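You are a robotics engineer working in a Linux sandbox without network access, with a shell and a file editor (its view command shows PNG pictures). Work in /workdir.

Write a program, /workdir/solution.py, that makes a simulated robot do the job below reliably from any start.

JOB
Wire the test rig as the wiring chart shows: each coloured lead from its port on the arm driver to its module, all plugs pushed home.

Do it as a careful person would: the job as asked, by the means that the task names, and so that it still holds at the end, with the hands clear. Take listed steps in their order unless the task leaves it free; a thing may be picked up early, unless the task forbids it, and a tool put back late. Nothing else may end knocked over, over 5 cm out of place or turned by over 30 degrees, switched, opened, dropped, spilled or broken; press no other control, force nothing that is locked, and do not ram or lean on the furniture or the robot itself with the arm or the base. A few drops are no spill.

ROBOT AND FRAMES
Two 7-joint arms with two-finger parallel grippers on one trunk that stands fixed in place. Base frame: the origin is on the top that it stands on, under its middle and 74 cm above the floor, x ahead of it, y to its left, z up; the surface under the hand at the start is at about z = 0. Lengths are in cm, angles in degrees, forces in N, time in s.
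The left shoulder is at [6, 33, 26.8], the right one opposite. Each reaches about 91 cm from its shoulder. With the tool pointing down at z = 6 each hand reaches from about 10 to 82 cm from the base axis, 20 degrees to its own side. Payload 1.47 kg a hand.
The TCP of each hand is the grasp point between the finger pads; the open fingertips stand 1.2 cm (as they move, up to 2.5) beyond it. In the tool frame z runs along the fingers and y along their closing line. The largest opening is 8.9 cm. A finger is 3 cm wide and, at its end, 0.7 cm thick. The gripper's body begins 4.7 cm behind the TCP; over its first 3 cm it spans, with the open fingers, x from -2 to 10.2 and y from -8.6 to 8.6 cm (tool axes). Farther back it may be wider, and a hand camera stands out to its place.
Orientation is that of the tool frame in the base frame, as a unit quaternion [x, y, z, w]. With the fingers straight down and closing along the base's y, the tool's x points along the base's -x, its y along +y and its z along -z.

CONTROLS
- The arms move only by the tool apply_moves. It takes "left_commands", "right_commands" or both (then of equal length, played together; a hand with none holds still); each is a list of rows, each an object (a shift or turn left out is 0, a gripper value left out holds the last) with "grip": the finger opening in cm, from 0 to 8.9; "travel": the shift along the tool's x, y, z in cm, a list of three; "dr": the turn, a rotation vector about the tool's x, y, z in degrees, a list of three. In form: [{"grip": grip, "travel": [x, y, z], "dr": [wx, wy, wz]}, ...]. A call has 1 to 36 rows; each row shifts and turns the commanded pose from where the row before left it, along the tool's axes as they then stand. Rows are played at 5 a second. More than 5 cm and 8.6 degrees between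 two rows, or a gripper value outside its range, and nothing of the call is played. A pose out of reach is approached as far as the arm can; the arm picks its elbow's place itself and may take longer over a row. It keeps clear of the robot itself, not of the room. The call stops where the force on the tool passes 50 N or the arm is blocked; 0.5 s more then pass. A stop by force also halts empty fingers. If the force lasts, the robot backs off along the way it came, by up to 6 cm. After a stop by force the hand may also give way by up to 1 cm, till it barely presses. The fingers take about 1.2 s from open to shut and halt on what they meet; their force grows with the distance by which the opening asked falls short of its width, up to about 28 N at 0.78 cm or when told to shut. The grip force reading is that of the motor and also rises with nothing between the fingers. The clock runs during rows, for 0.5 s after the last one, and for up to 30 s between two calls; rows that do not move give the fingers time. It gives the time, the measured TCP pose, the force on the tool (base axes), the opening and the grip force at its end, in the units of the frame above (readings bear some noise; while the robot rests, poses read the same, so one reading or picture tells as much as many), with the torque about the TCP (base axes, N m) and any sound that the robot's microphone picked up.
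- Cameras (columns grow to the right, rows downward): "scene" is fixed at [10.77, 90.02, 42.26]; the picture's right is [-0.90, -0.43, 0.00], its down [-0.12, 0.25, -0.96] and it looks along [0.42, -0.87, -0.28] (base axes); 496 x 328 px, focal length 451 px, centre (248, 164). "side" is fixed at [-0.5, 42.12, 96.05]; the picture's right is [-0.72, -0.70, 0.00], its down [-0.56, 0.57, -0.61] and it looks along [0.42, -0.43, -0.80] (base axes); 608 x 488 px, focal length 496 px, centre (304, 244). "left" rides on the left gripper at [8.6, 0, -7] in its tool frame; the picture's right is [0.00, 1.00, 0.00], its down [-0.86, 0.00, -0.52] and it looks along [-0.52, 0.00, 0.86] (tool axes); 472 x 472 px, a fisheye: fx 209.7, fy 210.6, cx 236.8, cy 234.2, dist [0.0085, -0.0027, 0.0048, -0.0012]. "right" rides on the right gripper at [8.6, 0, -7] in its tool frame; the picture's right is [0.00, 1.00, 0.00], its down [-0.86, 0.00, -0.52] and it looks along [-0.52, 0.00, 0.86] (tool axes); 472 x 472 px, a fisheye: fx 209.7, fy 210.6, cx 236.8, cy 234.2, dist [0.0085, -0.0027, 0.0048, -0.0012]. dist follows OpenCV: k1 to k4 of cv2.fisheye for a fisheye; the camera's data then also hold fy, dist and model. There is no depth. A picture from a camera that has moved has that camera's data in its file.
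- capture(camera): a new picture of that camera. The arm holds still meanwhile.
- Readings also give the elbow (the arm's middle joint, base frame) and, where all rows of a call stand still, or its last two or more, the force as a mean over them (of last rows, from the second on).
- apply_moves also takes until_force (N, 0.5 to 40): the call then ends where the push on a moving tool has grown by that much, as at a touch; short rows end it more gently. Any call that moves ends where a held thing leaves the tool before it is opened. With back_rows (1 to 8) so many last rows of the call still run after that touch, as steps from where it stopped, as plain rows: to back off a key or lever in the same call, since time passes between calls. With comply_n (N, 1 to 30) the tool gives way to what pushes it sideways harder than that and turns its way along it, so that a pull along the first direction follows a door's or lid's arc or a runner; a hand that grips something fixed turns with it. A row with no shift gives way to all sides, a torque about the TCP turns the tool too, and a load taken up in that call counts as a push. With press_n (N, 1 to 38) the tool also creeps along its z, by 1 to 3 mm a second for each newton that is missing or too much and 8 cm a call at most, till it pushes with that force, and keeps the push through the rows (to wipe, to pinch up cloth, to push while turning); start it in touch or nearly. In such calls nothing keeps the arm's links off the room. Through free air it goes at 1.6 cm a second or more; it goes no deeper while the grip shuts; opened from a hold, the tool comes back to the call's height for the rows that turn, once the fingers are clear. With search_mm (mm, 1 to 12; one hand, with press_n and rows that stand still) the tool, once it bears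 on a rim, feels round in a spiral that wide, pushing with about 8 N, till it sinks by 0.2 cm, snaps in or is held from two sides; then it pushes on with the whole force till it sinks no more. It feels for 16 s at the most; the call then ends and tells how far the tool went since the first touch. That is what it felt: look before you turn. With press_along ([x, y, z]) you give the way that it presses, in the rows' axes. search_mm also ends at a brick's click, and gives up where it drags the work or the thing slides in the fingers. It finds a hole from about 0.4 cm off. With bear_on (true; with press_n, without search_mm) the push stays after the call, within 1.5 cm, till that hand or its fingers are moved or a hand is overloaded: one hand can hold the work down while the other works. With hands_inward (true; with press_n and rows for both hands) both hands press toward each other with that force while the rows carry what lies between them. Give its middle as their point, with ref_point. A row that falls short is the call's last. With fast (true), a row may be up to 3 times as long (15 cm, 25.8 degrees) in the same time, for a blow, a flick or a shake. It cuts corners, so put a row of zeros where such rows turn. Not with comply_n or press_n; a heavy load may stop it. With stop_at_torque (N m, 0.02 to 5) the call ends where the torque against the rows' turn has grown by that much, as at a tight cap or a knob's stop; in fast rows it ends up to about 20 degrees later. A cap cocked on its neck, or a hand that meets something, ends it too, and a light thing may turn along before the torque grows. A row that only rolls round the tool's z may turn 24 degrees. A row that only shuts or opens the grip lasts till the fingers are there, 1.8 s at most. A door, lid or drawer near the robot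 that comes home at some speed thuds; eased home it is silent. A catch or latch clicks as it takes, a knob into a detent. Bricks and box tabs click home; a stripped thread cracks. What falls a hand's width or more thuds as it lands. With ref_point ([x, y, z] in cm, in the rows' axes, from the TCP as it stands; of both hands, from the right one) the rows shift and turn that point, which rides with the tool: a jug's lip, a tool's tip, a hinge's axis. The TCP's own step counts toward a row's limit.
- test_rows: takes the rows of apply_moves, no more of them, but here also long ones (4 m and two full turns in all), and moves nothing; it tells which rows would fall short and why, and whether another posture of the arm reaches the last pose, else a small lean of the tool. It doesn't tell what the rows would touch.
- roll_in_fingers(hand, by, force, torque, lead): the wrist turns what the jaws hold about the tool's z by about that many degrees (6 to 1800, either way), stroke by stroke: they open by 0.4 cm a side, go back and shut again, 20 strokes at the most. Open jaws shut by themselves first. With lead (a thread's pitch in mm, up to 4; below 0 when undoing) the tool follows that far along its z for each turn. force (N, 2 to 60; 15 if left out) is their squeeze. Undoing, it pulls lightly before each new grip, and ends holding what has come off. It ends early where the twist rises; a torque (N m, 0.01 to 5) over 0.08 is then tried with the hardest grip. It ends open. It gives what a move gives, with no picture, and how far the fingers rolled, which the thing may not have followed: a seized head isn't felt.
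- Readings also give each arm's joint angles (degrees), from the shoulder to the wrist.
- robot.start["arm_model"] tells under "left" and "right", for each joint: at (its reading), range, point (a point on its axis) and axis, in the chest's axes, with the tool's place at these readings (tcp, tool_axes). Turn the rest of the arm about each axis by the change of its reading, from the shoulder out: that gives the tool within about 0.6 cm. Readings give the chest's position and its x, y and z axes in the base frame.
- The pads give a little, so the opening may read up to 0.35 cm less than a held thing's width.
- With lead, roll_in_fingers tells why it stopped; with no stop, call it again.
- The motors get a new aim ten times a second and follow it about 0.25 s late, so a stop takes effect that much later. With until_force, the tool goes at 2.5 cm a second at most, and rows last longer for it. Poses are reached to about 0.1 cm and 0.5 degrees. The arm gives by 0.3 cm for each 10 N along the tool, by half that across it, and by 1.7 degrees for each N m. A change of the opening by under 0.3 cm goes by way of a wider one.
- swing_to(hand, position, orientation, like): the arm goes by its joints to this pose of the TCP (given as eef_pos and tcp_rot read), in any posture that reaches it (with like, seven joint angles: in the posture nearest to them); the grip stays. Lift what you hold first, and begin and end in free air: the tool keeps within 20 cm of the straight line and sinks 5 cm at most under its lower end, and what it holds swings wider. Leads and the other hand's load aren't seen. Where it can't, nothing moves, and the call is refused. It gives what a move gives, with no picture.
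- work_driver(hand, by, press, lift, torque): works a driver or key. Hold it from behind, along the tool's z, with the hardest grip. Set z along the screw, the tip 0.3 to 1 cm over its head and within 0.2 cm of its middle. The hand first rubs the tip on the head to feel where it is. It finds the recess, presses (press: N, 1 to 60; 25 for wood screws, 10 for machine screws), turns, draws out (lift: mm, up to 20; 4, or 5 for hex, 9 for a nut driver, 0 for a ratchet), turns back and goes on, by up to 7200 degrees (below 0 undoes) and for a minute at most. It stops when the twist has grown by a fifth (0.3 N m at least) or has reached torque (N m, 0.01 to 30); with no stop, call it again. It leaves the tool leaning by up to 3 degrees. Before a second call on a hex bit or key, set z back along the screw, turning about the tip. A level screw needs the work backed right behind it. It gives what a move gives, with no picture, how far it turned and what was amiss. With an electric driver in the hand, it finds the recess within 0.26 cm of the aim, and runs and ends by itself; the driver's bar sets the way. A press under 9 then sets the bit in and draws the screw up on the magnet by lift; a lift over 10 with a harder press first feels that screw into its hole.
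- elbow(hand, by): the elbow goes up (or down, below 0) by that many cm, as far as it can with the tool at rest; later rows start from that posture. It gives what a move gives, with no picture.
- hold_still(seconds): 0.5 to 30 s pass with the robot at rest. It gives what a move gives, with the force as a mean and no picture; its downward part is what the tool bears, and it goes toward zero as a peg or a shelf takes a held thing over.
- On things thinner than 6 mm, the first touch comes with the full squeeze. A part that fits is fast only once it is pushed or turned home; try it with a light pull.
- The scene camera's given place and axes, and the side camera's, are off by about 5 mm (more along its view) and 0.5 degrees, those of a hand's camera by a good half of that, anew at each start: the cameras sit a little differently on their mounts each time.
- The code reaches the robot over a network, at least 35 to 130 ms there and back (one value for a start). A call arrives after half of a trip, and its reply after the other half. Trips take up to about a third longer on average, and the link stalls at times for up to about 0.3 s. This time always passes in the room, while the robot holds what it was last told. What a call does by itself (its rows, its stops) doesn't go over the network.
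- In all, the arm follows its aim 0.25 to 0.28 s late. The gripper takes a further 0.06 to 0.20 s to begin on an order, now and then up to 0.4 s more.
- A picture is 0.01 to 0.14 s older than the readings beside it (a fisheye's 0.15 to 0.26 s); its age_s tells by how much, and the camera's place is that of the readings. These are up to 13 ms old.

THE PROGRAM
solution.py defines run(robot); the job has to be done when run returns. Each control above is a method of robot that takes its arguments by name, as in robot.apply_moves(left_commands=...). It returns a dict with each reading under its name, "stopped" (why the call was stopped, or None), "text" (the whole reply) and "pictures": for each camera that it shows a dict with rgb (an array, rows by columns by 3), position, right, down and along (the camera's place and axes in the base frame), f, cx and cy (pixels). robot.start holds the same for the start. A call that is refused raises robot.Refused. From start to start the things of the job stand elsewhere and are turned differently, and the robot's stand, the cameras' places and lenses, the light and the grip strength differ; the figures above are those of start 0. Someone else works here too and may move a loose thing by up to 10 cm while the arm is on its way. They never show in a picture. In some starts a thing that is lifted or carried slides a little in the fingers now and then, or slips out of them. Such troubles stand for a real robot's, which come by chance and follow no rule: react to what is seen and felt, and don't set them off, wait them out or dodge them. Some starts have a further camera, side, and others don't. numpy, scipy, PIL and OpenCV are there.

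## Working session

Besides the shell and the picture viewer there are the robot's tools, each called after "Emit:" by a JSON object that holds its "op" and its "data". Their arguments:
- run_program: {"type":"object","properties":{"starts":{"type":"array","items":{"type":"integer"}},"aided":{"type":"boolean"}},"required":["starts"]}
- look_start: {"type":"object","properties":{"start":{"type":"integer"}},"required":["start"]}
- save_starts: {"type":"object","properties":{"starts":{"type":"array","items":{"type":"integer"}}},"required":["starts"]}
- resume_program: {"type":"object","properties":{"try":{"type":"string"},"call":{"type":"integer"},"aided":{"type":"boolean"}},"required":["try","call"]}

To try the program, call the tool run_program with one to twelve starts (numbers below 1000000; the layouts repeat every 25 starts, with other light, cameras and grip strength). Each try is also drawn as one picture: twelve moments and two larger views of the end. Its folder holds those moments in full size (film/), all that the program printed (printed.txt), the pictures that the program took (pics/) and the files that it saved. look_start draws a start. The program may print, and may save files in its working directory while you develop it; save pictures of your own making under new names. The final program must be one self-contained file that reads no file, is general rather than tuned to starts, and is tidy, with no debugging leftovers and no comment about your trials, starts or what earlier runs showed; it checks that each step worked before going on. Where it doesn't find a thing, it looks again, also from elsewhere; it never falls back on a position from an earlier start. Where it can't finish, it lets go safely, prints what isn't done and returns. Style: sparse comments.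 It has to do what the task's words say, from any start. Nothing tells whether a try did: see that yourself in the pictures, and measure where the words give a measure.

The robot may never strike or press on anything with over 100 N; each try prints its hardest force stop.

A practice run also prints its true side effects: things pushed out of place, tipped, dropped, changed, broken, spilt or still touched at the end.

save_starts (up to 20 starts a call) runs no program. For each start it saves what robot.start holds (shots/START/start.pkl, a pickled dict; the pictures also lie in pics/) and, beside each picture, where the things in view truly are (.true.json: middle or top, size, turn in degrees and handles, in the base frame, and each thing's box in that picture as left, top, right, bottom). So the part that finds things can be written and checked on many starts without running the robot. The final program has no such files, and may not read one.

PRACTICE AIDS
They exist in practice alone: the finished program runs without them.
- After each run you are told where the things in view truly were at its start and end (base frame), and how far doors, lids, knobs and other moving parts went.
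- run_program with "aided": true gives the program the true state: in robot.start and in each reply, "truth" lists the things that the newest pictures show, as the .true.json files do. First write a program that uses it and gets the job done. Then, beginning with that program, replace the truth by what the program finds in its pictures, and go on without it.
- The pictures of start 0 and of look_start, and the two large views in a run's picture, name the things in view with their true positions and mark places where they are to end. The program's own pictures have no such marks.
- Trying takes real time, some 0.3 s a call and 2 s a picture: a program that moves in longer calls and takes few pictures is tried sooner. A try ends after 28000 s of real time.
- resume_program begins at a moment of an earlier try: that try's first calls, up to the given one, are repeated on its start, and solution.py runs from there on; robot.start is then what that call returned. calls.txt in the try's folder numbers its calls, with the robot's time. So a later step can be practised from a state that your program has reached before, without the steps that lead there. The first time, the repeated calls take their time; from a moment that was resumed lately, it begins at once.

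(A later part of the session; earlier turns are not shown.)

View /workdir/v/b.png

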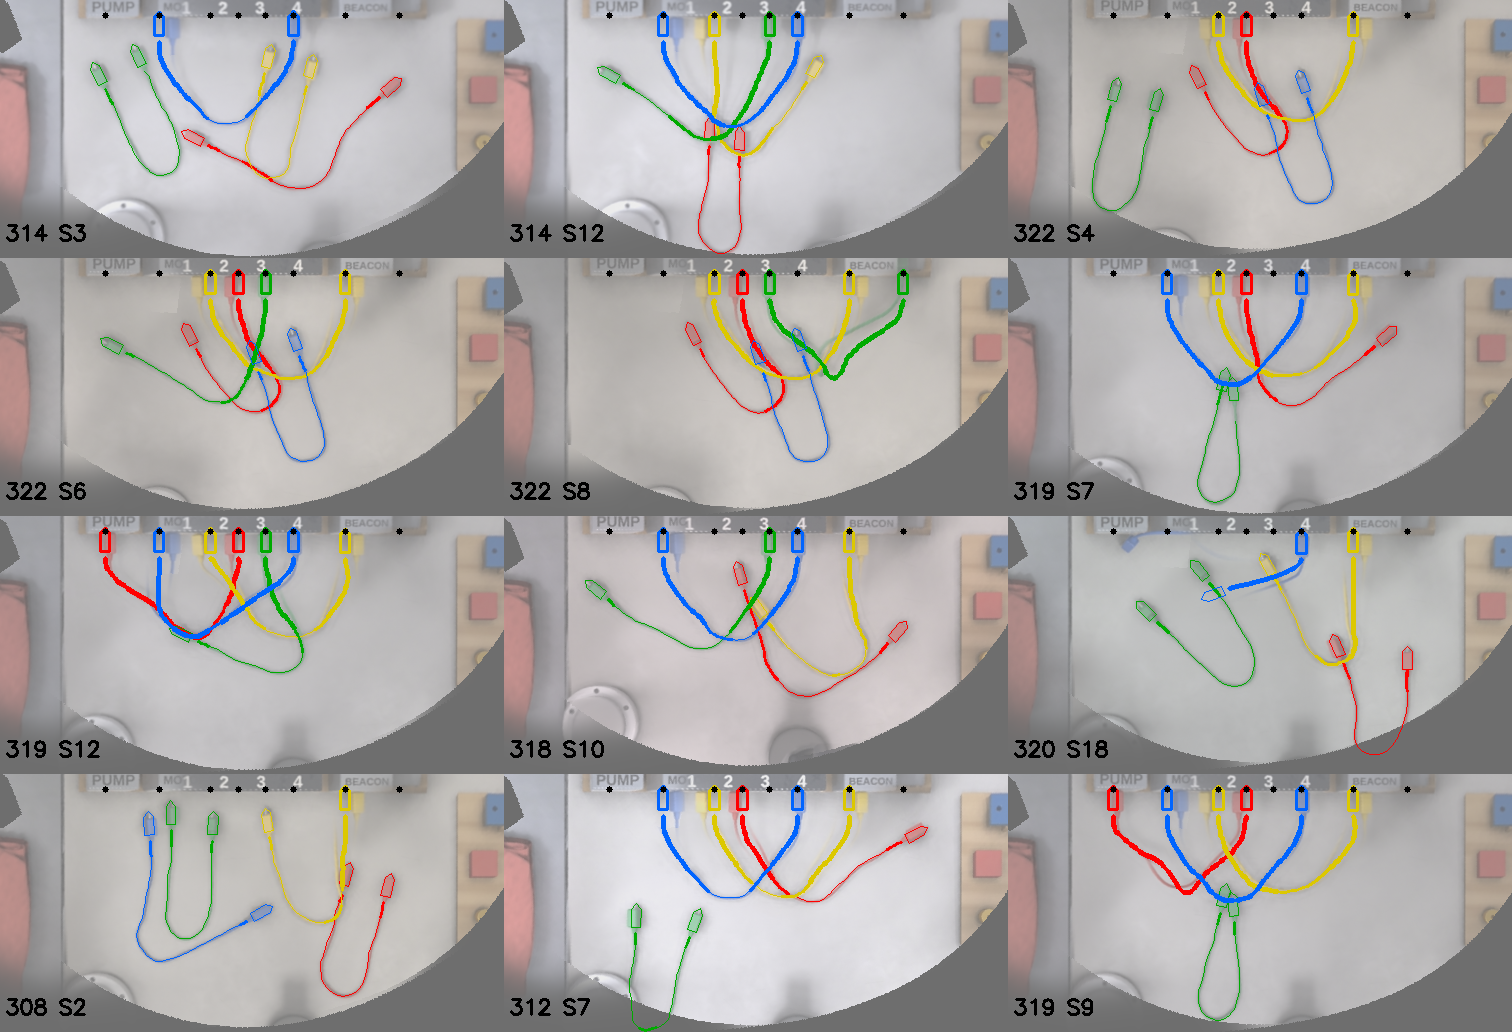

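```bash
cd /workdir && ./mk.sh && wc -l solution.py src/* && cat mk.sh && cat dev/hook.py
```

```text
1497 solution.py
  1497 solution.py
   170 src/a_core.py
    86 src/b_rig.py
    68 src/b_zchart.py
    91 src/c_plug.py
   213 src/d_bench.py
   129 src/e_hand.py
    87 src/f_grasp.py
   215 src/g_plan.py
   376 src/h_job.py
  2932 total
#!/bin/bash
cd /workdir
if [ "$1" = final ]; then cat src/[a-y]_*.py > solution.py; else cat src/[a-y]_*.py dev/hook.py > solution.py; fi
python3 -c "NOLOG=1;exec(open('solution.py').read())" && wc -l solution.py


import pickle,time,sys,traceback
np.set_printoptions(precision=2,suppress=True,linewidth=200)
LOG=[];T0=time.time();CLOCK=[0];SURV=[];LIMIT=2000
OUT=open('log.txt','w') if 'NOLOG' not in globals() else None
def say(*a): print('%4.0f/%5.1f'%(time.time()-T0,CLOCK[0]),*a,file=OUT,flush=True)
def fp(f): return '(%.2f %.2f %.2f y%.0f p%.1f)'%(*f.o,f.yaw,f.pitch)
def _look(self):
    self.read(self.robot.hold_still(seconds=0.5))
    r=self.robot.capture(camera=self.name)
    tags=[f.name for f in traceback.extract_stack()[-5:-1]]
    LOG.append(dict(pic=r['pictures'][self.name],width=self.width,frame=(self.frame.o,self.frame.A),ground=(self.ground.o,self.ground.A),tags=tags,truth=r.get('truth'),mount=self.mount.copy(),clock=CLOCK[0]))
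    if CLOCK[0]>LIMIT: raise Stuck('debug time limit')
    v=View(r['pictures'][self.name],self.mount,self.width,self.ground);v.n=len(LOG)-1
    return v
Hand.look=_look
_read=Hand.read
def read(self,reply):
    _read(self,reply);CLOCK[0]=reply['clock']
    ex=[l for l in reply['text'].splitlines() if not l.startswith(('left_','right_','clock','chest','left joints','right joints','stops so far','picture','arm_model')) and l.strip()]
    ex=[e.replace('the commanded pose','cp').replace('the force on the tool changed by as much as was asked','FORCE')[:130] for e in ex if not(e.endswith('as far as the arm can: row 1') and False)]
    if ex and CLOCK[0]>0: say('      #',self.name,ex,fp(self.frame),np.round(self.joints),reply[self.name+'_contact_force'],self.width)
Hand.read=read
def trace(owner,name,fmt=lambda r,*a,**k:repr(r)):
    g=globals() if owner is None else None
    f=g[name] if g else getattr(owner,name)
    def w(*a,**k):
        r=f(*a,**k)
        t=fmt(r,*a,**k)
        if t: say(name,t)
        return r
    if g: g[name]=w
    else: setattr(owner,name,w)
def fmtplan(plan): return ' '.join('%s%d>%s'%(c[0],e,str(g).replace(' ','')) for c,e,g in plan)
trace(None,'find_rig',lambda r,*a:fp(r[0])+' %.2f'%r[1])
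trace(None,'adjust',lambda r,*a:fp(r[0])+' %d %s'%(r[1],a[2]) if a[3]<0.5 else '')
trace(None,'read_chart')
def _fit(r,views,colour,guess,spread,*a,**k):
    if sys._getframe(2).f_code.co_name in('take','check_hold'): return '  #%d %s d=%s'%(views[0].n,fp(r[0]),fp(guess.inv()*r[0]))+str(np.array(r[1]))
trace(None,'fit_plug',_fit)
def _bench(r,b,views,seated):
    SURV.append(([v.n for v in views],dict(seated)))
    return 'S%d %s'%(len(SURV)-1,b.complete)+''.join('\n        %-6s'%c+' | '.join('%s %s q%.2f'%(p.socket,fp(p.pose),p.quality) for p in b.plugs[c])+' L=%.1f'%span(b.wires[c]) for c in b.wires)
trace(Bench,'__init__',_bench)
trace(Planner,'improve',lambda r,s,*a:'%.1f (%.1f) %s'%(s.cost(r),s.cost(r[:1]),fmtplan(r)))
trace(Job,'ways',lambda r,*a:str(r[:2]))
for n in('take','carry','check_hold','press','insert','push_home','tug'):
    trace(Job,n,lambda r,s,*a,**k:'%s hand %s %s w=%.2f %s'%(r,fp(s.hand.frame),np.round(s.hand.joints).astype(int),s.hand.width,'plug '+fp(s.hand.frame*s.held) if s.held else ''))
trace(Job,'carry_out',lambda r,s,*a:'===== %s %s'%(a,r))
trace(Hand,'move',lambda r,s,*a,**k:'' if r or s.stopped else 'SHORT want %s got %s %s'%(fp(a[-1]),fp(s.frame),np.round(s.joints)))
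_st=Hand.straighten
def straighten(self):
    j=self.joints;_st(self)
    if j is not self.joints: say('straighten',np.round(j),np.round(self.joints))
Hand.straighten=straighten
_run=run
def run(robot):
    try: _run(robot)
    except Exception: traceback.print_exc(file=sys.stdout)
    finally: pickle.dump(dict(log=LOG,surveys=SURV),open('log.pkl','wb'))
trace(Hand,'grip',lambda r,s,o:'   -> %.2f at %s'%(s.width,fp(s.frame)) if o==0 and s.width>0.1 and abs(s.width-1.6)>0.06 else '')
```

```bash
cd /workdir && cat src/a_core* src/b_rig* src/b_zchart*
```

```text
"""Wire the test rig: read the chart, then put each lead's plugs into their sockets."""
import itertools
from collections import Counter, defaultdict
from contextlib import suppress
from functools import cached_property, lru_cache
from math import comb, dist

import cv2
import numpy as np
from scipy import ndimage as ndi
from scipy.optimize import least_squares
from scipy.spatial.transform import Rotation as Rot

# Rig frame: origin on the table under the middle of the driver's face, x into the face, y to the left.
SOCKETS = np.array([24.5, 15.5, 6.9, 2.3, -2.3, -6.9, -15.5, -24.5])
PORTS, MODULES = (2, 3, 4, 5), (0, 1, 6, 7)
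SOCKET_Z, BOX_TOP, RIG_HALF = 4.0, 7.0, 29.0

# Plug frame: origin in the middle of the body's front face, x along the pin.
BODY, HALF, TAIL, PIN, WIRE = 3.0, 0.8, 4.1, 0.9, 0.2
LENGTH, KNOTS = 38., 61  # the wire between the plugs, and how many points stand for it
HUES = {'red': 0, 'yellow': 50, 'green': 140, 'blue': 220}
UP = np.array([0., 0., 1.])


def wrap(a):
    return (a + 180) % 360 - 180


def turn(yaw, pitch=0., roll=0.):
    """Heading, nose-up pitch and roll as a matrix."""
    y, p, r = np.radians([yaw, -pitch, roll])
    cy, sy, cp, sp, cr, sr = np.cos(y), np.sin(y), np.cos(p), np.sin(p), np.cos(r), np.sin(r)
    return np.array([[cy * cp, cy * sp * sr - sy * cr, cy * sp * cr + sy * sr],
                     [sy * cp, sy * sp * sr + cy * cr, sy * sp * cr - cy * sr],
                     [-sp, cp * sr, cp * cr]])


class Frame:
    def __init__(self, origin=(0, 0, 0), axes=np.eye(3)):
        self.o, self.A = np.array(origin, float), np.array(axes, float)

    def out(self, p):
        return np.asarray(p, float) @ self.A.T + self.o

    def into(self, p):
        return (np.asarray(p, float) - self.o) @ self.A

    def __mul__(self, other):
        return Frame(self.out(other.o), self.A @ other.A)

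    def __add__(self, shift):
        return Frame(self.o + shift, self.A)

    def inv(self):
        return Frame(self.into([0, 0, 0]), self.A.T)

    @property
    def yaw(self):
        return np.degrees(np.arctan2(self.A[1, 0], self.A[0, 0]))

    @property
    def pitch(self):
        return np.degrees(np.arcsin(np.clip(self.A[2, 0], -1, 1)))


def posed(x, y, z, yaw=0., pitch=0.):
    return Frame([x, y, z], turn(yaw, pitch))


def flat(x, y, yaw, z=0.):
    return posed(x, y, z, yaw)


def grid(xs, ys, z):
    x, y = np.meshgrid(xs, ys, indexing='ij')
    return np.stack([x, y, np.full(x.shape, float(z))], -1)


def peak(m):
    """Row, column (to a fraction of a cell) and height of a map's highest point."""
    i, j = np.unravel_index(np.argmax(m), m.shape)

    def shift(v):
        return 0.5 * (v[0] - v[2]) / min(v[0] - 2 * v[1] + v[2], -1e-9) if len(v) == 3 else 0.
    return i + shift(m[max(i - 1, 0):i + 2, j]), j + shift(m[i, max(j - 1, 0):j + 2]), float(m[i, j])


class View:
    """A hand camera's picture; mount is that camera's error on its mount, shared by all its views."""

    def __init__(self, picture, mount, opening, ground):
        self.rgb = np.ascontiguousarray(picture['rgb'], np.uint8)
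        self.gray = cv2.cvtColor(self.rgb, cv2.COLOR_RGB2GRAY).astype(np.float32)
        self.given = ground.inv() * Frame(picture['position'], np.array([picture[k] for k in ('right', 'down', 'along')]).T)
        self.f = np.array([picture['f'], picture.get('fy', picture['f'])])
        self.c = np.array([picture['cx'], picture['cy']])
        self.k = np.array(picture['dist'])
        self.mount, self.opening = mount, opening

    def pose(self, mount=None):
        e = self.mount if mount is None else mount
        return self.given * Frame(e[:3], Rot.from_rotvec(e[3:], degrees=True).as_matrix())

    def stretch(self, angle):
        t, k = angle * angle, self.k
        return 1 + t * (k[0] + t * (k[1] + t * (k[2] + t * k[3])))

    def pixel(self, p, pose=None):
        q = (pose or self.pose()).into(p)
        r = np.hypot(q[..., 0], q[..., 1]) + 1e-9
        angle = np.minimum(np.arctan2(r, q[..., 2]), 1.5)
        return q[..., :2] * (angle * self.stretch(angle) / r)[..., None] * self.f + self.c

    def ray(self, uv):
        m = (np.asarray(uv, float) - self.c) / self.f
        d = np.hypot(m[..., 0], m[..., 1]) + 1e-9
        angle = d
        for _ in range(5):
            angle = d / self.stretch(angle)
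        return np.concatenate([m * (np.sin(angle) / d)[..., None], np.cos(angle)[..., None]], -1) @ self.pose().A.T

    def on_level(self, uv, z):
        o, d = self.pose().o, self.ray(uv)
        return o + d * ((z - o[2]) / np.minimum(d[..., 2], -1e-3))[..., None]

    def sample(self, p, image=None, how=cv2.INTER_LINEAR):
        image = self.gray if image is None else image
        uv = np.resize(self.pixel(p).astype(np.float32), (p.size // 3000 + 1, 1000, 2))
        values = cv2.remap(image, uv, None, how, borderMode=cv2.BORDER_REPLICATE).reshape(-1, *image.shape[2:])
        return values[:p.size // 3].reshape(*p.shape[:-1], *image.shape[2:])

    @cached_property
    def clear(self):
        """Pixels inside the lens's circle that the hand's own parts don't hide."""
        h, w = self.gray.shape
        mask = cv2.circle(np.zeros((h, w), np.uint8), (w // 2, h // 2), w // 2 - 5, 1, -1)
        camera = Frame([-8.6, 0, 7], [[0, 0.856, 0.517], [1, 0, 0], [0, 0.517, -0.856]])
        gap, tip = self.opening / 2 - 0.4, 1.7 if self.opening > 8 else 2.9
        parts = [((-1.9, 1.9), (gap, gap + 1.6), (-tip, 3)), ((-1.9, 1.9), (gap, gap + 2.6), (2.2 - tip, 3)),
                 ((-2.3, 2.3), (gap, gap + 4), (3.6 - tip, 4.5)), ((-2.3, 2.3), (0, 9), (5 - tip, 5)),
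                 ((-2.5, 2.5), (0, 9), (3.9, 9))]
        for part, side in itertools.product(parts, (1, -1)):
            corners = np.array(list(itertools.product(*[np.linspace(*p, 4) for p in part]))) * [1, side, 1]
            cv2.fillConvexPoly(mask, cv2.convexHull(self.pixel(corners, camera).round().astype(np.int32)), 0)
        mask[int(self.pixel([-2.5, 0, 3.9], camera)[1]):] = 0
        return mask

    def shows(self, p):
        u, v = np.moveaxis(np.clip(self.pixel(p).round().astype(int), 0, len(self.clear) - 1), -1, 0)
        return self.clear[v, u] > 0

    @cached_property
    def colours(self):
        """For each lead's colour, the share of each pixel that it covers."""
        rgb = self.rgb.astype(np.float32)
        lit = rgb[(self.clear > 0) & (self.gray > np.median(self.gray[self.clear > 0]))]
        white = np.median(lit, 0)
        rgb = rgb / white
        hue, saturation, _ = cv2.split(cv2.cvtColor(rgb, cv2.COLOR_RGB2HSV))
        chroma = rgb.max(-1) - rgb.min(-1)
        thin = cv2.morphologyEx(chroma, cv2.MORPH_TOPHAT, np.ones((6, 6), np.uint8))
        vivid = (saturation > 0.28) & (chroma > 0.13) | (thin > np.maximum(0.06, 0.6 * chroma))
        shares = {}
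        for name, wanted in HUES.items():
            core = (vivid & (abs(wrap(hue - wanted)) < (12 if name == 'yellow' else 25))).astype(np.uint8)
            near = cv2.dilate(core, np.ones((3, 3), np.uint8)) * (abs(wrap(hue - wanted)) < 45)
            level = cv2.dilate(chroma * core, np.ones((5, 5), np.uint8))
            shares[name] = (near * np.clip((chroma / np.maximum(level, 0.1) - 0.5) * 2 + 0.5, 0, 1)).astype(np.float32)
        return shares


def detail(image, res, blur):
    image = np.log(image + 25)
    return cv2.GaussianBlur(image, (0, 0), blur / res) - cv2.GaussianBlur(image, (0, 0), 1 / res)


def driver_pattern(res):
    """The driver's lid from above, rows along the rig's x and columns along its y, with a margin."""
    fine = 0.025
    xs, ys = np.arange(0, 8.6, fine), np.arange(-11.6, 11.6, fine)
    lid = np.full((len(xs), len(ys)), 120, np.uint8)
    lid[np.ix_(xs < 7.2, abs(ys) < 9.7)] = 40
    words = [('ARM DRIVER', 5.5, 0, 1.25, 10.8)] + [(str(n + 1), 1.15, SOCKETS[s], 1.35, 0.95) for n, s in enumerate(PORTS)]
    for text, x, y, high, wide in words:
        ink = cv2.putText(np.zeros((90, 600), np.uint8), text, (10, 70), cv2.FONT_HERSHEY_SIMPLEX, 2, 220, 7)
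        u, v, w, h = cv2.boundingRect(ink)
        ink = cv2.resize(ink[v:v + h, u:u + w], (round(wide / fine), round(high / fine)))[::-1, ::-1]
        i, j = round((x - high / 2) / fine), round((y - wide / 2 - ys[0]) / fine)
        spot = lid[i:i + ink.shape[0], j:j + ink.shape[1]]
        np.maximum(spot, ink, out=spot)
    lid = detail(lid.astype(np.float32), fine, 0.3)
    step = round(res / fine)
    return np.ascontiguousarray(lid[::step, ::step]), ys[0]


def find_rig(view):
    """Rough pose of the rig from the driver's lid, and the quality of the match."""
    def match(around, yaws, res, reach_x, reach_y):
        pattern, y0 = driver_pattern(res)
        xs, ys = np.arange(-reach_x, reach_x + 8.6, res), np.arange(y0 - reach_y, reach_y - y0, res)
        found = []
        for yaw in yaws:
            frame = around * flat(0, 0, yaw)
            top = detail(view.sample(frame.out(grid(xs, ys, BOX_TOP))), res, 0.25)
            i, j, score = peak(cv2.matchTemplate(top, pattern, cv2.TM_CCOEFF_NORMED))
            found.append((frame * flat(i * res - reach_x, j * res - reach_y, 0), score))
        return max(found, key=lambda f: f[1])

    eye = view.pose().o
    rough, _ = match(flat(eye[0] + 15, eye[1], 0), np.arange(-36, 37, 3), 0.3, 24, 33)
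    return match(rough, np.arange(-3, 3.1, 0.5), 0.1, 1, 1)


def socket_at(s, out=0.):
    return np.array([-out, SOCKETS[s], SOCKET_Z])


def face_patch(view, rig, middle, wide, high, res):
    """The rig's face around a point as seen from straight ahead."""
    u, v = np.meshgrid(np.arange(-wide, wide + res / 2, res), np.arange(-high, high + res / 2, res))
    return view.sample(rig.out(middle + np.stack([0 * u, -u, -v], -1)), how=cv2.INTER_CUBIC)


def spot_socket(view, rig, s, reach):
    """Pixel of an empty socket near where it should be: a bright rim on the driver, a dark dot on a module."""
    res = 0.04
    eye = rig.into(view.pose().o) - socket_at(s)
    if abs(eye[1]) > -1.3 * eye[0] or not view.shows(rig.out(socket_at(s))):
        return None
    r = np.hypot(*np.meshgrid(*[np.arange(-0.64, 0.65, res)] * 2))
    pattern = np.exp(-((r - 0.36) / 0.09) ** 2) if s in PORTS else 1 / (1 + np.exp((0.31 - r) / 0.04))
    patch = face_patch(view, rig, socket_at(s), reach + 0.64, reach + 0.64, res)
    scores = cv2.matchTemplate(patch, pattern.astype(np.float32), cv2.TM_CCOEFF_NORMED)
    i, j, score = peak(scores)
    off = (np.array([j, i]) - (len(scores) - 1) / 2) * res
    if score < (0.6 if s in PORTS else 0.82) or abs(off).max() > reach - res:
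        return None
    return view.pixel(rig.out(socket_at(s) - [0, *off]))


def adjust(rig, views, mount, reach):
    """Fit the rig's pose and the camera's mount error (in place) to the sockets seen; also counts those that agree."""
    seen = [(view, socket_at(s), uv) for view in views for s in range(len(SOCKETS))
            if (uv := spot_socket(view, rig, s, reach)) is not None]
    if len(seen) < 4:
        return rig, 0

    def misses(x):
        return np.array([view.pixel(flat(*x[:3]).out(p), view.pose(x[3:])) - uv for view, p, uv in seen])

    x = np.r_[rig.o[:2], rig.yaw, mount]
    for scale in (2, 0.3):
        x = least_squares(lambda x: np.r_[misses(x).ravel(), x[3:] * 0.4], x, loss='cauchy', f_scale=scale).x
    mount[:] = x[3:]
    return flat(*x[:3]), (np.hypot(*misses(x).T) < 0.7).sum()


def word(patch):
    """Dark lettering cut out of a patch and brought to one size, with its ratio of width to height."""
    ink = np.clip(1 - patch / np.median(patch), 0, 1)
    ink /= max(np.percentile(ink, 97), 0.05)
    rows = ndi.gaussian_filter1d(ink.mean(1), 1)
    bands, _ = ndi.label(rows > 0.4 * rows[len(rows) // 3:-len(rows) // 3].max())
    middle = bands[len(rows) // 3:-len(rows) // 3]
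    ink = ink[bands == np.bincount(middle, middle > 0).argmax()]
    columns = np.flatnonzero(ink.mean(0) > 0.22)
    if len(ink) < 5 or len(columns) < 10:
        return None
    ink = ink[:, columns[0]:columns[-1] + 1]
    picture = cv2.GaussianBlur(cv2.resize(ink, (96, 16), interpolation=cv2.INTER_AREA), (0, 0), 1.6, sigmaY=0.8)
    picture -= picture.mean()
    return picture / np.linalg.norm(picture), ink.shape[1] / len(ink)


def module_name(views, s):
    """The name on a module's front, from the view that shows it best."""
    middle = socket_at(s) + [0, 0, 1.7]
    corners = middle + [[0, y, z] for y in np.linspace(-3, 3, 7) for z in (-0.7, 0.7)]

    def size(view):
        return view.shows(corners).all() * cv2.contourArea(cv2.convexHull(view.pixel(corners).astype(np.float32)))
    best = max(views, key=size)
    return word(face_patch(best, Frame(), middle, 2.96, 0.92, 0.04)) if size(best) > 150 else None


def chart_rows(view):
    """The chart's rows from the top down: the lead's colour and the module's name at the end of its bar."""
    res = 0.08
    u, v = np.meshgrid(np.arange(34, -34, -res), np.arange(50, 6, -res))
    wall = np.stack([np.full(u.shape, 30.), u, v], -1)
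    shown = view.shows(wall)
    bars = []
    for colour in HUES:
        painted = (view.sample(wall, view.colours[colour]) > 0.5) & shown
        count, _, stats, middles = cv2.connectedComponentsWithStats(painted.astype(np.uint8))
        bars.append([(middles[n, 1], stats[n, 0] + stats[n, 2], colour) for n in range(1, count)
                     if stats[n, 2] > max(15, 1.5 * stats[n, 3])][:12])

    def askew(rows):
        gaps = np.diff([r[0] for r in rows])
        return (np.ptp(gaps) + np.ptp([r[1] for r in rows]) + 1) / max(gaps.mean(), 1e-6)
    charts = [rows for rows in map(sorted, itertools.product(*bars)) if askew(rows) < 0.5]
    if not charts:
        return None
    rows = min(charts, key=lambda rows: rows[0][1] * -1 / (rows[-1][0] - rows[0][0]) + askew(rows))
    gap = (rows[-1][0] - rows[0][0]) / 3
    gray, found = view.sample(wall, how=cv2.INTER_CUBIC), []
    for row, end, colour in rows:
        box = np.s_[max(round(row - 0.33 * gap), 0):round(row + 0.33 * gap) + 1, round(end + 0.08 * gap):round(end + 2.5 * gap)]
        found.append((colour, word(gray[box]) if gray[box].size and shown[box].mean() > 0.97 else None))
    return found


def read_chart(view, views):
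    """Each colour's port and module socket, or None where the reading isn't sure."""
    rows, names = chart_rows(view), [module_name(views, s) for s in MODULES]
    if rows is None or any(w is None for w in names + [w for _, w in rows]):
        return None
    alike = np.array([[(a[0] * b[0]).sum() - 0.5 * abs(np.log(a[1] / b[1])) for b in names] for _, a in rows])
    second, best = sorted((alike[range(4), p].sum(), p) for p in itertools.permutations(range(4)))[-2:]
    if best[0] - second[0] < 0.2 or alike[range(4), best[1]].min() < 0.3:
        return None
    return {colour: (port, MODULES[m]) for (colour, _), port, m in zip(rows, PORTS, best[1])}
```

```bash
cd /workdir && cat src/c_plug* src/d_bench*
```

```text
def plug_parts():
    """Corner points of the plug's convex parts: body, strain relief, start of the wire."""
    r = 0.29
    rounds = [np.array(d) / np.linalg.norm(d) for d in itertools.product((0, 1), repeat=3) if any(d)]
    body = [c * ([BODY / 2 - r, HALF - r, HALF - r] + r * d) - [BODY / 2, 0, 0]
            for c in np.array(list(itertools.product((-1, 1), repeat=3))) for d in rounds]
    a = np.linspace(0, 2 * np.pi, 10, endpoint=False)

    def ring(x, radius):
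        return np.c_[np.full(len(a), x), radius * np.cos(a), radius * np.sin(a)]
    return [np.array(body), np.r_[ring(-BODY, 0.49), ring(-TAIL, 0.26)], np.r_[ring(-TAIL, WIRE), ring(-TAIL - 0.8, WIRE)]]


PARTS = plug_parts()


def silhouette(view, eye, plug, pixels, parts=PARTS):
    """How far pixels lie outside the plug's outline, the outline's normal there and its point on the plug."""
    found = []
    for part in parts:
        uv = view.pixel(plug.out(part), eye)
        a = cv2.convexHull(uv.astype(np.float32), returnPoints=False)[:, 0]
        b = np.append(a[1:], a[0])
        edge = uv[b] - uv[a]
        length = np.maximum(np.hypot(*edge.T), 1e-9)
        normal = edge[:, ::-1] * [1, -1] / length[:, None]
        beyond = pixels @ normal.T - (uv[a] * normal).sum(1)
        k = beyond.argmax(1)
        t = np.clip(((pixels - uv[a[k]]) * edge[k]).sum(1) / length[k] ** 2, 0, 1)[:, None]
        found.append(np.column_stack([beyond[np.arange(len(k)), k], normal[k], part[a[k]] * (1 - t) + part[b[k]] * t]))
    found = np.array(found)
    found = found[found[..., 0].argmin(0), np.arange(len(pixels))]
    return found[:, 0], found[:, 1:3], found[:, 3:]


def plug_window(view, colour, plug, margin, held):
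    """Usable pixels on and around the plug, with their share of its colour."""
    uv = view.pixel(plug.out(np.concatenate(PARTS[:2])))
    lo, hi = np.clip([uv.min(0) - margin, uv.max(0) + margin + 1], 0, len(view.gray)).astype(int)
    pixels = grid(np.arange(lo[0], hi[0]), np.arange(lo[1], hi[1]), 0)[..., :2].reshape(-1, 2)
    u, v = pixels.astype(int).T
    usable = silhouette(view, view.pose(), plug, pixels, PARTS[:2])[0] < margin
    whole = usable.sum()
    usable &= sum(view.colours[c][v, u] for c in HUES if c != colour) < 0.3
    if not held:
        usable &= view.clear[v, u] > 0
    if usable.sum() > max(30, 0.55 * whole):
        return view, view.pose(), pixels[usable], view.colours[colour][v, u][usable]


def fit_plug(views, colour, guess, spread, margins=(6, 3), held=False):
    """Fit the plug's silhouette, starting at guess.

    spread: how far x, y, z, yaw, pitch and roll may be expected to differ from it (0: fixed).
    Gives the pose and the overlap of model and picture (0 to 1) in each view that shows the plug.
    """
    scale = np.diag(spread)[np.array(spread) > 0]
    step = np.zeros(len(scale))

    def place(step):
        x = step @ scale
        return guess * flat(-BODY / 2, 0, 0) * Frame(x[:3], turn(*x[3:])) * flat(BODY / 2, 0, 0)

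    def drawn(distance, soft):
        return 1 / (1 + np.exp(np.clip(4 * (distance + 0.18) / soft, -20, 20)))

    for margin in margins:
        windows = [w for v in views if (w := plug_window(v, colour, place(step), margin, held))]
        if not windows:
            return place(step), []
        soft = margin / 2.2
        for _ in range(10):
            plug, nudged = place(step), [place(step + d) for d in np.eye(len(step)) * 0.01]
            normal_matrix, pull = np.eye(len(step)) * 0.25, -0.25 * step
            for view, eye, pixels, seen in windows:
                distance, normal, point = silhouette(view, eye, plug, pixels)
                model = drawn(distance, soft)
                uv = view.pixel(np.array([p.out(point) for p in [plug] + nudged]), eye)
                slope = ((uv[1:] - uv[0]) * normal).sum(-1) * (400 / soft * model * (1 - model))
                weighted = slope / np.hypot(1, (seen - model) / 0.3)
                normal_matrix += weighted @ slope.T
                pull += weighted @ (seen - model)
            change = np.clip(np.linalg.solve(normal_matrix, pull), -1, 1)
            step += change
            if abs(change).max() < 0.012 * margin:
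                break
    plug = place(step)
    models = [(drawn(silhouette(view, eye, plug, pixels)[0], 1.), seen) for view, eye, pixels, seen in windows]
    return plug, [np.minimum(*m).sum() / max(np.maximum(*m).sum(), 1) for m in models]


class Plug:
    def __init__(self, pose, socket=None, quality=1.):
        self.pose, self.socket, self.quality = pose, socket, quality
        self.middle, self.tail = pose.out([[-BODY / 2, 0, 0], [-TAIL, 0, 0]])
        self.top = self.middle[2] + HALF + abs(pose.A[2, 0]) * BODY / 2

    @cached_property
    def balls(self):
        """Centres and radii of balls that fill the plug."""
        body = [(-x, y, 0.5, 0.3) for x in (0.3, 1.1, 1.9, 2.7) for y in (-0.5, 0.5)]
        balls = np.array(body + [(0.65, 0, 0, 0.25), (-3.5, 0, 0, 0.4), (-3.9 if self.socket is None else -4.8, 0, 0, 0.3)])
        return np.c_[self.pose.out(balls[:, :3] * [1, 1, 0]) + np.outer(balls[:, 2], UP), balls[:, 3]]


def span(path):
    return np.linalg.norm(np.diff(path, axis=-2), axis=-1).sum(-1)


def distances(path):
    return np.r_[0, np.cumsum(np.linalg.norm(np.diff(path, axis=0), axis=1))]


def resample(path):
    along = distances(path)
    return np.column_stack([np.interp(np.linspace(0, along[-1], KNOTS), along, x) for x in path.T])


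def crossings(a, b):
    """Indices of the segments of path a and of path b that cross as seen from above."""
    def straddles(p, q):
        d = np.diff(p, axis=0)
        side = np.outer(d[:, 0], q[:, 1]) - np.outer(d[:, 1], q[:, 0]) > (d[:, 0] * p[1:, 1] - d[:, 1] * p[1:, 0])[:, None]
        return side[:, 1:] != side[:, :-1]
    return np.nonzero(straddles(a, b) & straddles(b, a).T)


def seamless(view):
    """The view's colour shares in layers, without the grey seams where two colours blend."""
    layers, square = np.dstack(list(view.colours.values())), np.ones((3, 3), np.uint8)
    near = cv2.dilate(layers, square, iterations=2) > 0.5
    seam = cv2.morphologyEx(layers.sum(2), cv2.MORPH_CLOSE, square) - layers.sum(2)
    return layers + near * (seam * (near.sum(2) > 1) / 2)[..., None]


class Bench:
    """The leads before the rig, carved out of several views.

    plugs[colour] holds a lead's two plugs, and wires[colour] points along its wire from the first to the second.
    """
    RES, LOW, SHAPE = np.array([0.25, 0.25, 0.3]), np.array([-42, -44, 0.2]), (168, 353, 24)

    def __init__(self, views, seated):
        self.views, self.seated = views, seated
        cells = np.indices(self.SHAPE, np.int16).reshape(3, -1).T
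        table = self.where(cells[::self.SHAPE[2]])
        least, count = np.ones(len(cells), np.float32), np.zeros(len(cells), np.int16)
        shares = np.zeros((len(cells), len(HUES)), np.float32)
        for view in views:
            blurred = cv2.GaussianBlur(seamless(view), (5, 5), 0.8)
            seen = view.sample(self.where(cells), np.where(view.clear[..., None], blurred, np.float32(99)))
            total = seen @ np.ones(len(HUES), np.float32)
            cells, least, shares, count, seen, total = (a[total > 0.15] for a in (cells, least, shares, count, seen, total))
            shown = total < 1.5
            least, shares, count = np.minimum(least, total), shares + seen * shown[:, None], count + shown
        cells, least, shares, count = (a[count >= 2] for a in (cells, least, shares, count))
        self.plugs, self.wires = {}, {}
        for colour, share in zip(HUES, shares.T):
            own = (share > 0.33 * shares.sum(1)) & (share > 0.7)
            score = np.zeros(self.SHAPE, np.float32)
            score[tuple(cells.T)] = np.where(own, least * np.minimum(share / count + 0.3, 1), 0.02)
            plugs = self.find_plugs(colour, score > 0.25)
            likely = sum(view.shows(table) & (view.sample(table, view.colours[colour]) < 0.2) for view in views) < 2
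            plugs, wire = self.trace(plugs, score, likely.reshape(*self.SHAPE[:2], 1))
            if wire is not None:
                self.plugs[colour] = plugs + [self.plug_at(colour, w) for w in (wire, wire[::-1])[len(plugs):]]
                self.wires[colour] = wire
        self.sort_crossings()

    @property
    def complete(self):
        return sum(plug.quality > 0 for plugs in self.plugs.values() for plug in plugs) == 2 * len(HUES)

    def where(self, cells):
        return self.LOW + cells * self.RES

    def find_plugs(self, colour, filled):
        cells = np.argwhere(filled)
        points = self.where(cells)
        found = []
        for s in range(len(SOCKETS)):
            home = Frame(socket_at(s))
            expected = self.seated.get(s) == colour
            if (abs(home.into(points) - [-BODY / 2, 0, 0]) < [BODY / 2, HALF, HALF]).all(1).sum() > (100 if expected else 200):
                pose, overlap = fit_plug(self.views, colour, home, (0.5, 0, 0, 0, 0, 0))
                if overlap and np.median(overlap) > (0.5 if expected else 0.72):
                    found.append(Plug(pose, s, np.median(overlap)))
        ball = np.linalg.norm((np.moveaxis(np.indices((5, 5, 3)), 0, -1) - [2, 2, 1]) * self.RES, axis=-1) < 0.62
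        names = ndi.label(ndi.binary_erosion(filled, ball, mask=filled), np.ones((3, 3, 3)))[0][tuple(cells.T)]
        blobs = [points[names == n] for n in range(1, names.max(initial=0) + 1)]
        for blob in sorted(blobs, key=lambda b: abs(np.log(len(b) / 200)) + (abs(b[0, 1]) > RIG_HALF + 3)):
            for _ in range(3):
                for plug in found:
                    blob = blob[~(abs(plug.pose.into(blob) - [-2, 0, 0]) < [2.8, 1.2, 1.6]).all(1)]
                if not 12 < len(blob) < 2000 or sum(p.quality > 0.85 or p.socket is not None for p in found) > 1:
                    break
                apart = np.linalg.norm(blob - blob.mean(0), axis=1)
                part = np.linalg.norm(blob - blob[apart.argmax()], axis=1) < (2.6 if apart.max() > 2.2 else 9)
                plug = self.fit_loose(colour, blob[part], points)
                if plug and all(np.linalg.norm(p.middle - plug.middle) > 1.4 for p in found):
                    found.append(plug)
                blob = blob[~part]
        return sorted(found, key=lambda p: (p.socket is None, abs(p.middle[1]) > RIG_HALF + 5, -p.quality))[:3]

    def fitted(self, colour, guess):
        pose, overlap = fit_plug(self.views, colour, guess, (0.5, 0.5, 0.2, 15, 4, 4))
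        return Plug(pose, None, np.median(overlap) if len(overlap) > 1 and Plug(pose).middle[2] > 0.4 else 0.)

    def plug_at(self, colour, wire):
        """The plug at the start of this wire; where none can be made out, a stand-in of quality 0."""
        x, y, _ = wire[0] - wire[4]
        tail = flat(*wire[0, :2], np.degrees(np.arctan2(y, x)), max(wire[0, 2] - 0.3, HALF))
        best = max((self.fitted(colour, tail * flat(TAIL + shift, 0, 0)) for shift in (0, -2, 2, -4)), key=lambda plug: plug.quality)
        return best if best.quality > 0.66 else Plug(tail * flat(TAIL, 0, 0), None, 0.)

    def fit_loose(self, colour, core, points):
        middle = core.mean(0)
        wire = points[abs(np.linalg.norm(points - middle, axis=1) - 3.8) < 0.8] - middle
        if len(wire) < 5:
            return None
        along = np.linalg.svd((core - middle)[:, :2], full_matrices=False)[2][0]
        yaw = np.degrees(np.arctan2(along[1], along[0])) + 180 * ((wire[:, :2] @ along).mean() > 0)
        best = Plug(Frame(), None, 0.)
        for by in (0, 180, 60, 300, 120, 240):
            guess = flat(*middle[:2], yaw + by, max(HALF, middle[2] - 0.3)) * flat(BODY / 2, 0, 0)
            best = max(best, self.fitted(colour, guess), key=lambda plug: plug.quality)
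            if best.quality > 0.86 or by == 180 and not 0.5 < best.quality < 0.8:
                break
        return best if best.quality > 0.72 else None

    def cell(self, points):
        return tuple(np.clip(((points - self.LOW) / self.RES).round().astype(int), 0, np.array(self.SHAPE) - 1).T)

    def follow(self, toll, starts, goal=None):
        """The cheapest smooth way of the wire's length, from one of the starts (x, y, z, heading) to goal or anywhere, and its cost."""
        step = 0.99 * LENGTH / (KNOTS - 1)
        bends = (-0.9, -0.5, -0.25, -0.1, 0, 0.1, 0.25, 0.5, 0.9)
        ahead, rise, bend = np.array([*itertools.product([step], (-0.3, 0, 0.3), bends), (0, -0.6, 0), (0, 0, 0), (0, 0.6, 0)]).T
        effort = np.where(ahead > 0, 5 * rise ** 2 + 50 * bend ** 2, 13)
        states, costs, trail = [np.array(starts)], np.zeros(len(starts)), []
        for left in range(KNOTS - 1)[::-1]:
            x, y, z, heading = states[-1].T[..., None]
            heading = heading + bend
            new = np.dstack([x + ahead * np.cos(heading), y + ahead * np.sin(heading), np.maximum(z + rise, WIRE), heading]).reshape(-1, 4)
            costs = (costs[:, None] + effort).ravel() + toll[self.cell(new[:, :3])] + 0.3 * new[:, 2]
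            if goal is not None:
                costs += 100 * np.maximum(np.linalg.norm(new[:, :3] - goal, axis=1) - left * step - 1, 0)
            order = np.argsort(costs)[:8000]
            alike = np.floor(new[order] / [0.4, 0.4, 1.2, 0.25]) @ [1e7, 1e4, 400, 1]
            best = order[np.sort(np.unique(alike, return_index=True)[1])[:1000]]
            states.append(new[best])
            costs = costs[best]
            trail.append(best // len(effort))
        picks = itertools.accumulate(trail[::-1], lambda n, before: before[n], initial=0)
        return np.array([s[n] for s, n in zip(states[::-1], picks)])[::-1], costs[0]

    def trace(self, plugs, score, likely):
        """Those plugs that a wire joins, and points along it from the first one's tail on."""
        near = ndi.maximum_filter1d(score, 5)
        toll = np.where(near > 0.1, 1 / (near + 0.1) ** 2, np.where(likely, 14, np.where(near > 0, 30, 100)))
        for plug in plugs:
            toll[self.cell(plug.pose.out(np.mgrid[-2.4:0.5:0.15, -1.2:1.2:0.15, -2:1.6:0.15].reshape(3, -1).T))] = 100
        for ends in [*itertools.permutations(plugs, 2), *itertools.combinations(plugs, 1), ()]:
            start = (*ends[0].tail, np.radians(ends[0].pose.yaw + 180)) if ends else self.wire_end(toll, score)
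            way, cost = self.follow(toll, [start], ends[1].tail if len(ends) > 1 else None)
            if cost < 2000 and span(way[:, :3]) > 8:
                return list(ends), self.levelled(way[:, :3], ends, score)
        return [], None

    def wire_end(self, toll, score):
        """Where the colour's longest streak ends, and the heading back along it."""
        ridge = ndi.uniform_filter(score.max(2), 9) * score.max(2) * (abs(self.LOW[1] + self.RES[1] * np.arange(self.SHAPE[1])) < RIG_HALF)
        i, j = np.unravel_index(np.argmax(ridge), ridge.shape)
        way, _ = self.follow(toll, [(*self.where([i, j, score[i, j].argmax()]), a) for a in np.arange(0, 6.3, 0.2)])
        return way[np.argmax(np.cumsum(8 - toll[self.cell(way[:, :3])]))] + [0, 0, 0, np.pi]

    def levelled(self, points, plugs, score):
        """The points at the height where the colour lies, from tail to tail."""
        levels = self.LOW[2] + self.RES[2] * np.arange(self.SHAPE[2])
        columns = np.max([score[self.cell(points + [x, y, 0])[:2]] for x in (-0.13, 0.13) for y in (-0.13, 0.13)], 0)
        weights = columns ** 4 * (abs(levels - points[:, 2:]) < 1.6)
        sure = weights.max(1) > 0.008
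        points[sure, 2] = weights[sure] @ levels / weights[sure].sum(1)
        for k, plug in zip((0, -1), plugs):
            points[k] = plug.tail
        sure[[0, -1]] = True
        points[:, 2] = ndi.median_filter(np.interp(range(KNOTS), np.flatnonzero(sure), points[sure, 2]), 3, mode='nearest')
        return resample(points)

    def sort_crossings(self):
        """Where two wires cross at about one height, the one whose colour shows there lies on top."""
        for pair in itertools.combinations(self.wires, 2):
            wires = [self.wires[c] for c in pair]
            for knots in zip(*crossings(*wires)):
                near = [w[max(k - 1, 0):k + 3] for w, k in zip(wires, knots)]
                if abs(near[0][:, 2].mean() - near[1][:, 2].mean()) < 0.7:
                    lines = [resample(n) for n in near]
                    shown = [sum(v.sample(line, v.colours[c]).min() for v in self.views if v.shows(line).all())
                             for c, line in zip(pair, lines)]
                    upper, lower = near if shown[0] > shown[1] else near[::-1]
                    lower[:, 2] = max(WIRE, min(lower[:, 2].mean(), upper[:, 2].mean() - 2 * WIRE))
                    upper[:, 2] = np.maximum(upper[:, 2], lower[0, 2] + 2 * WIRE)
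```

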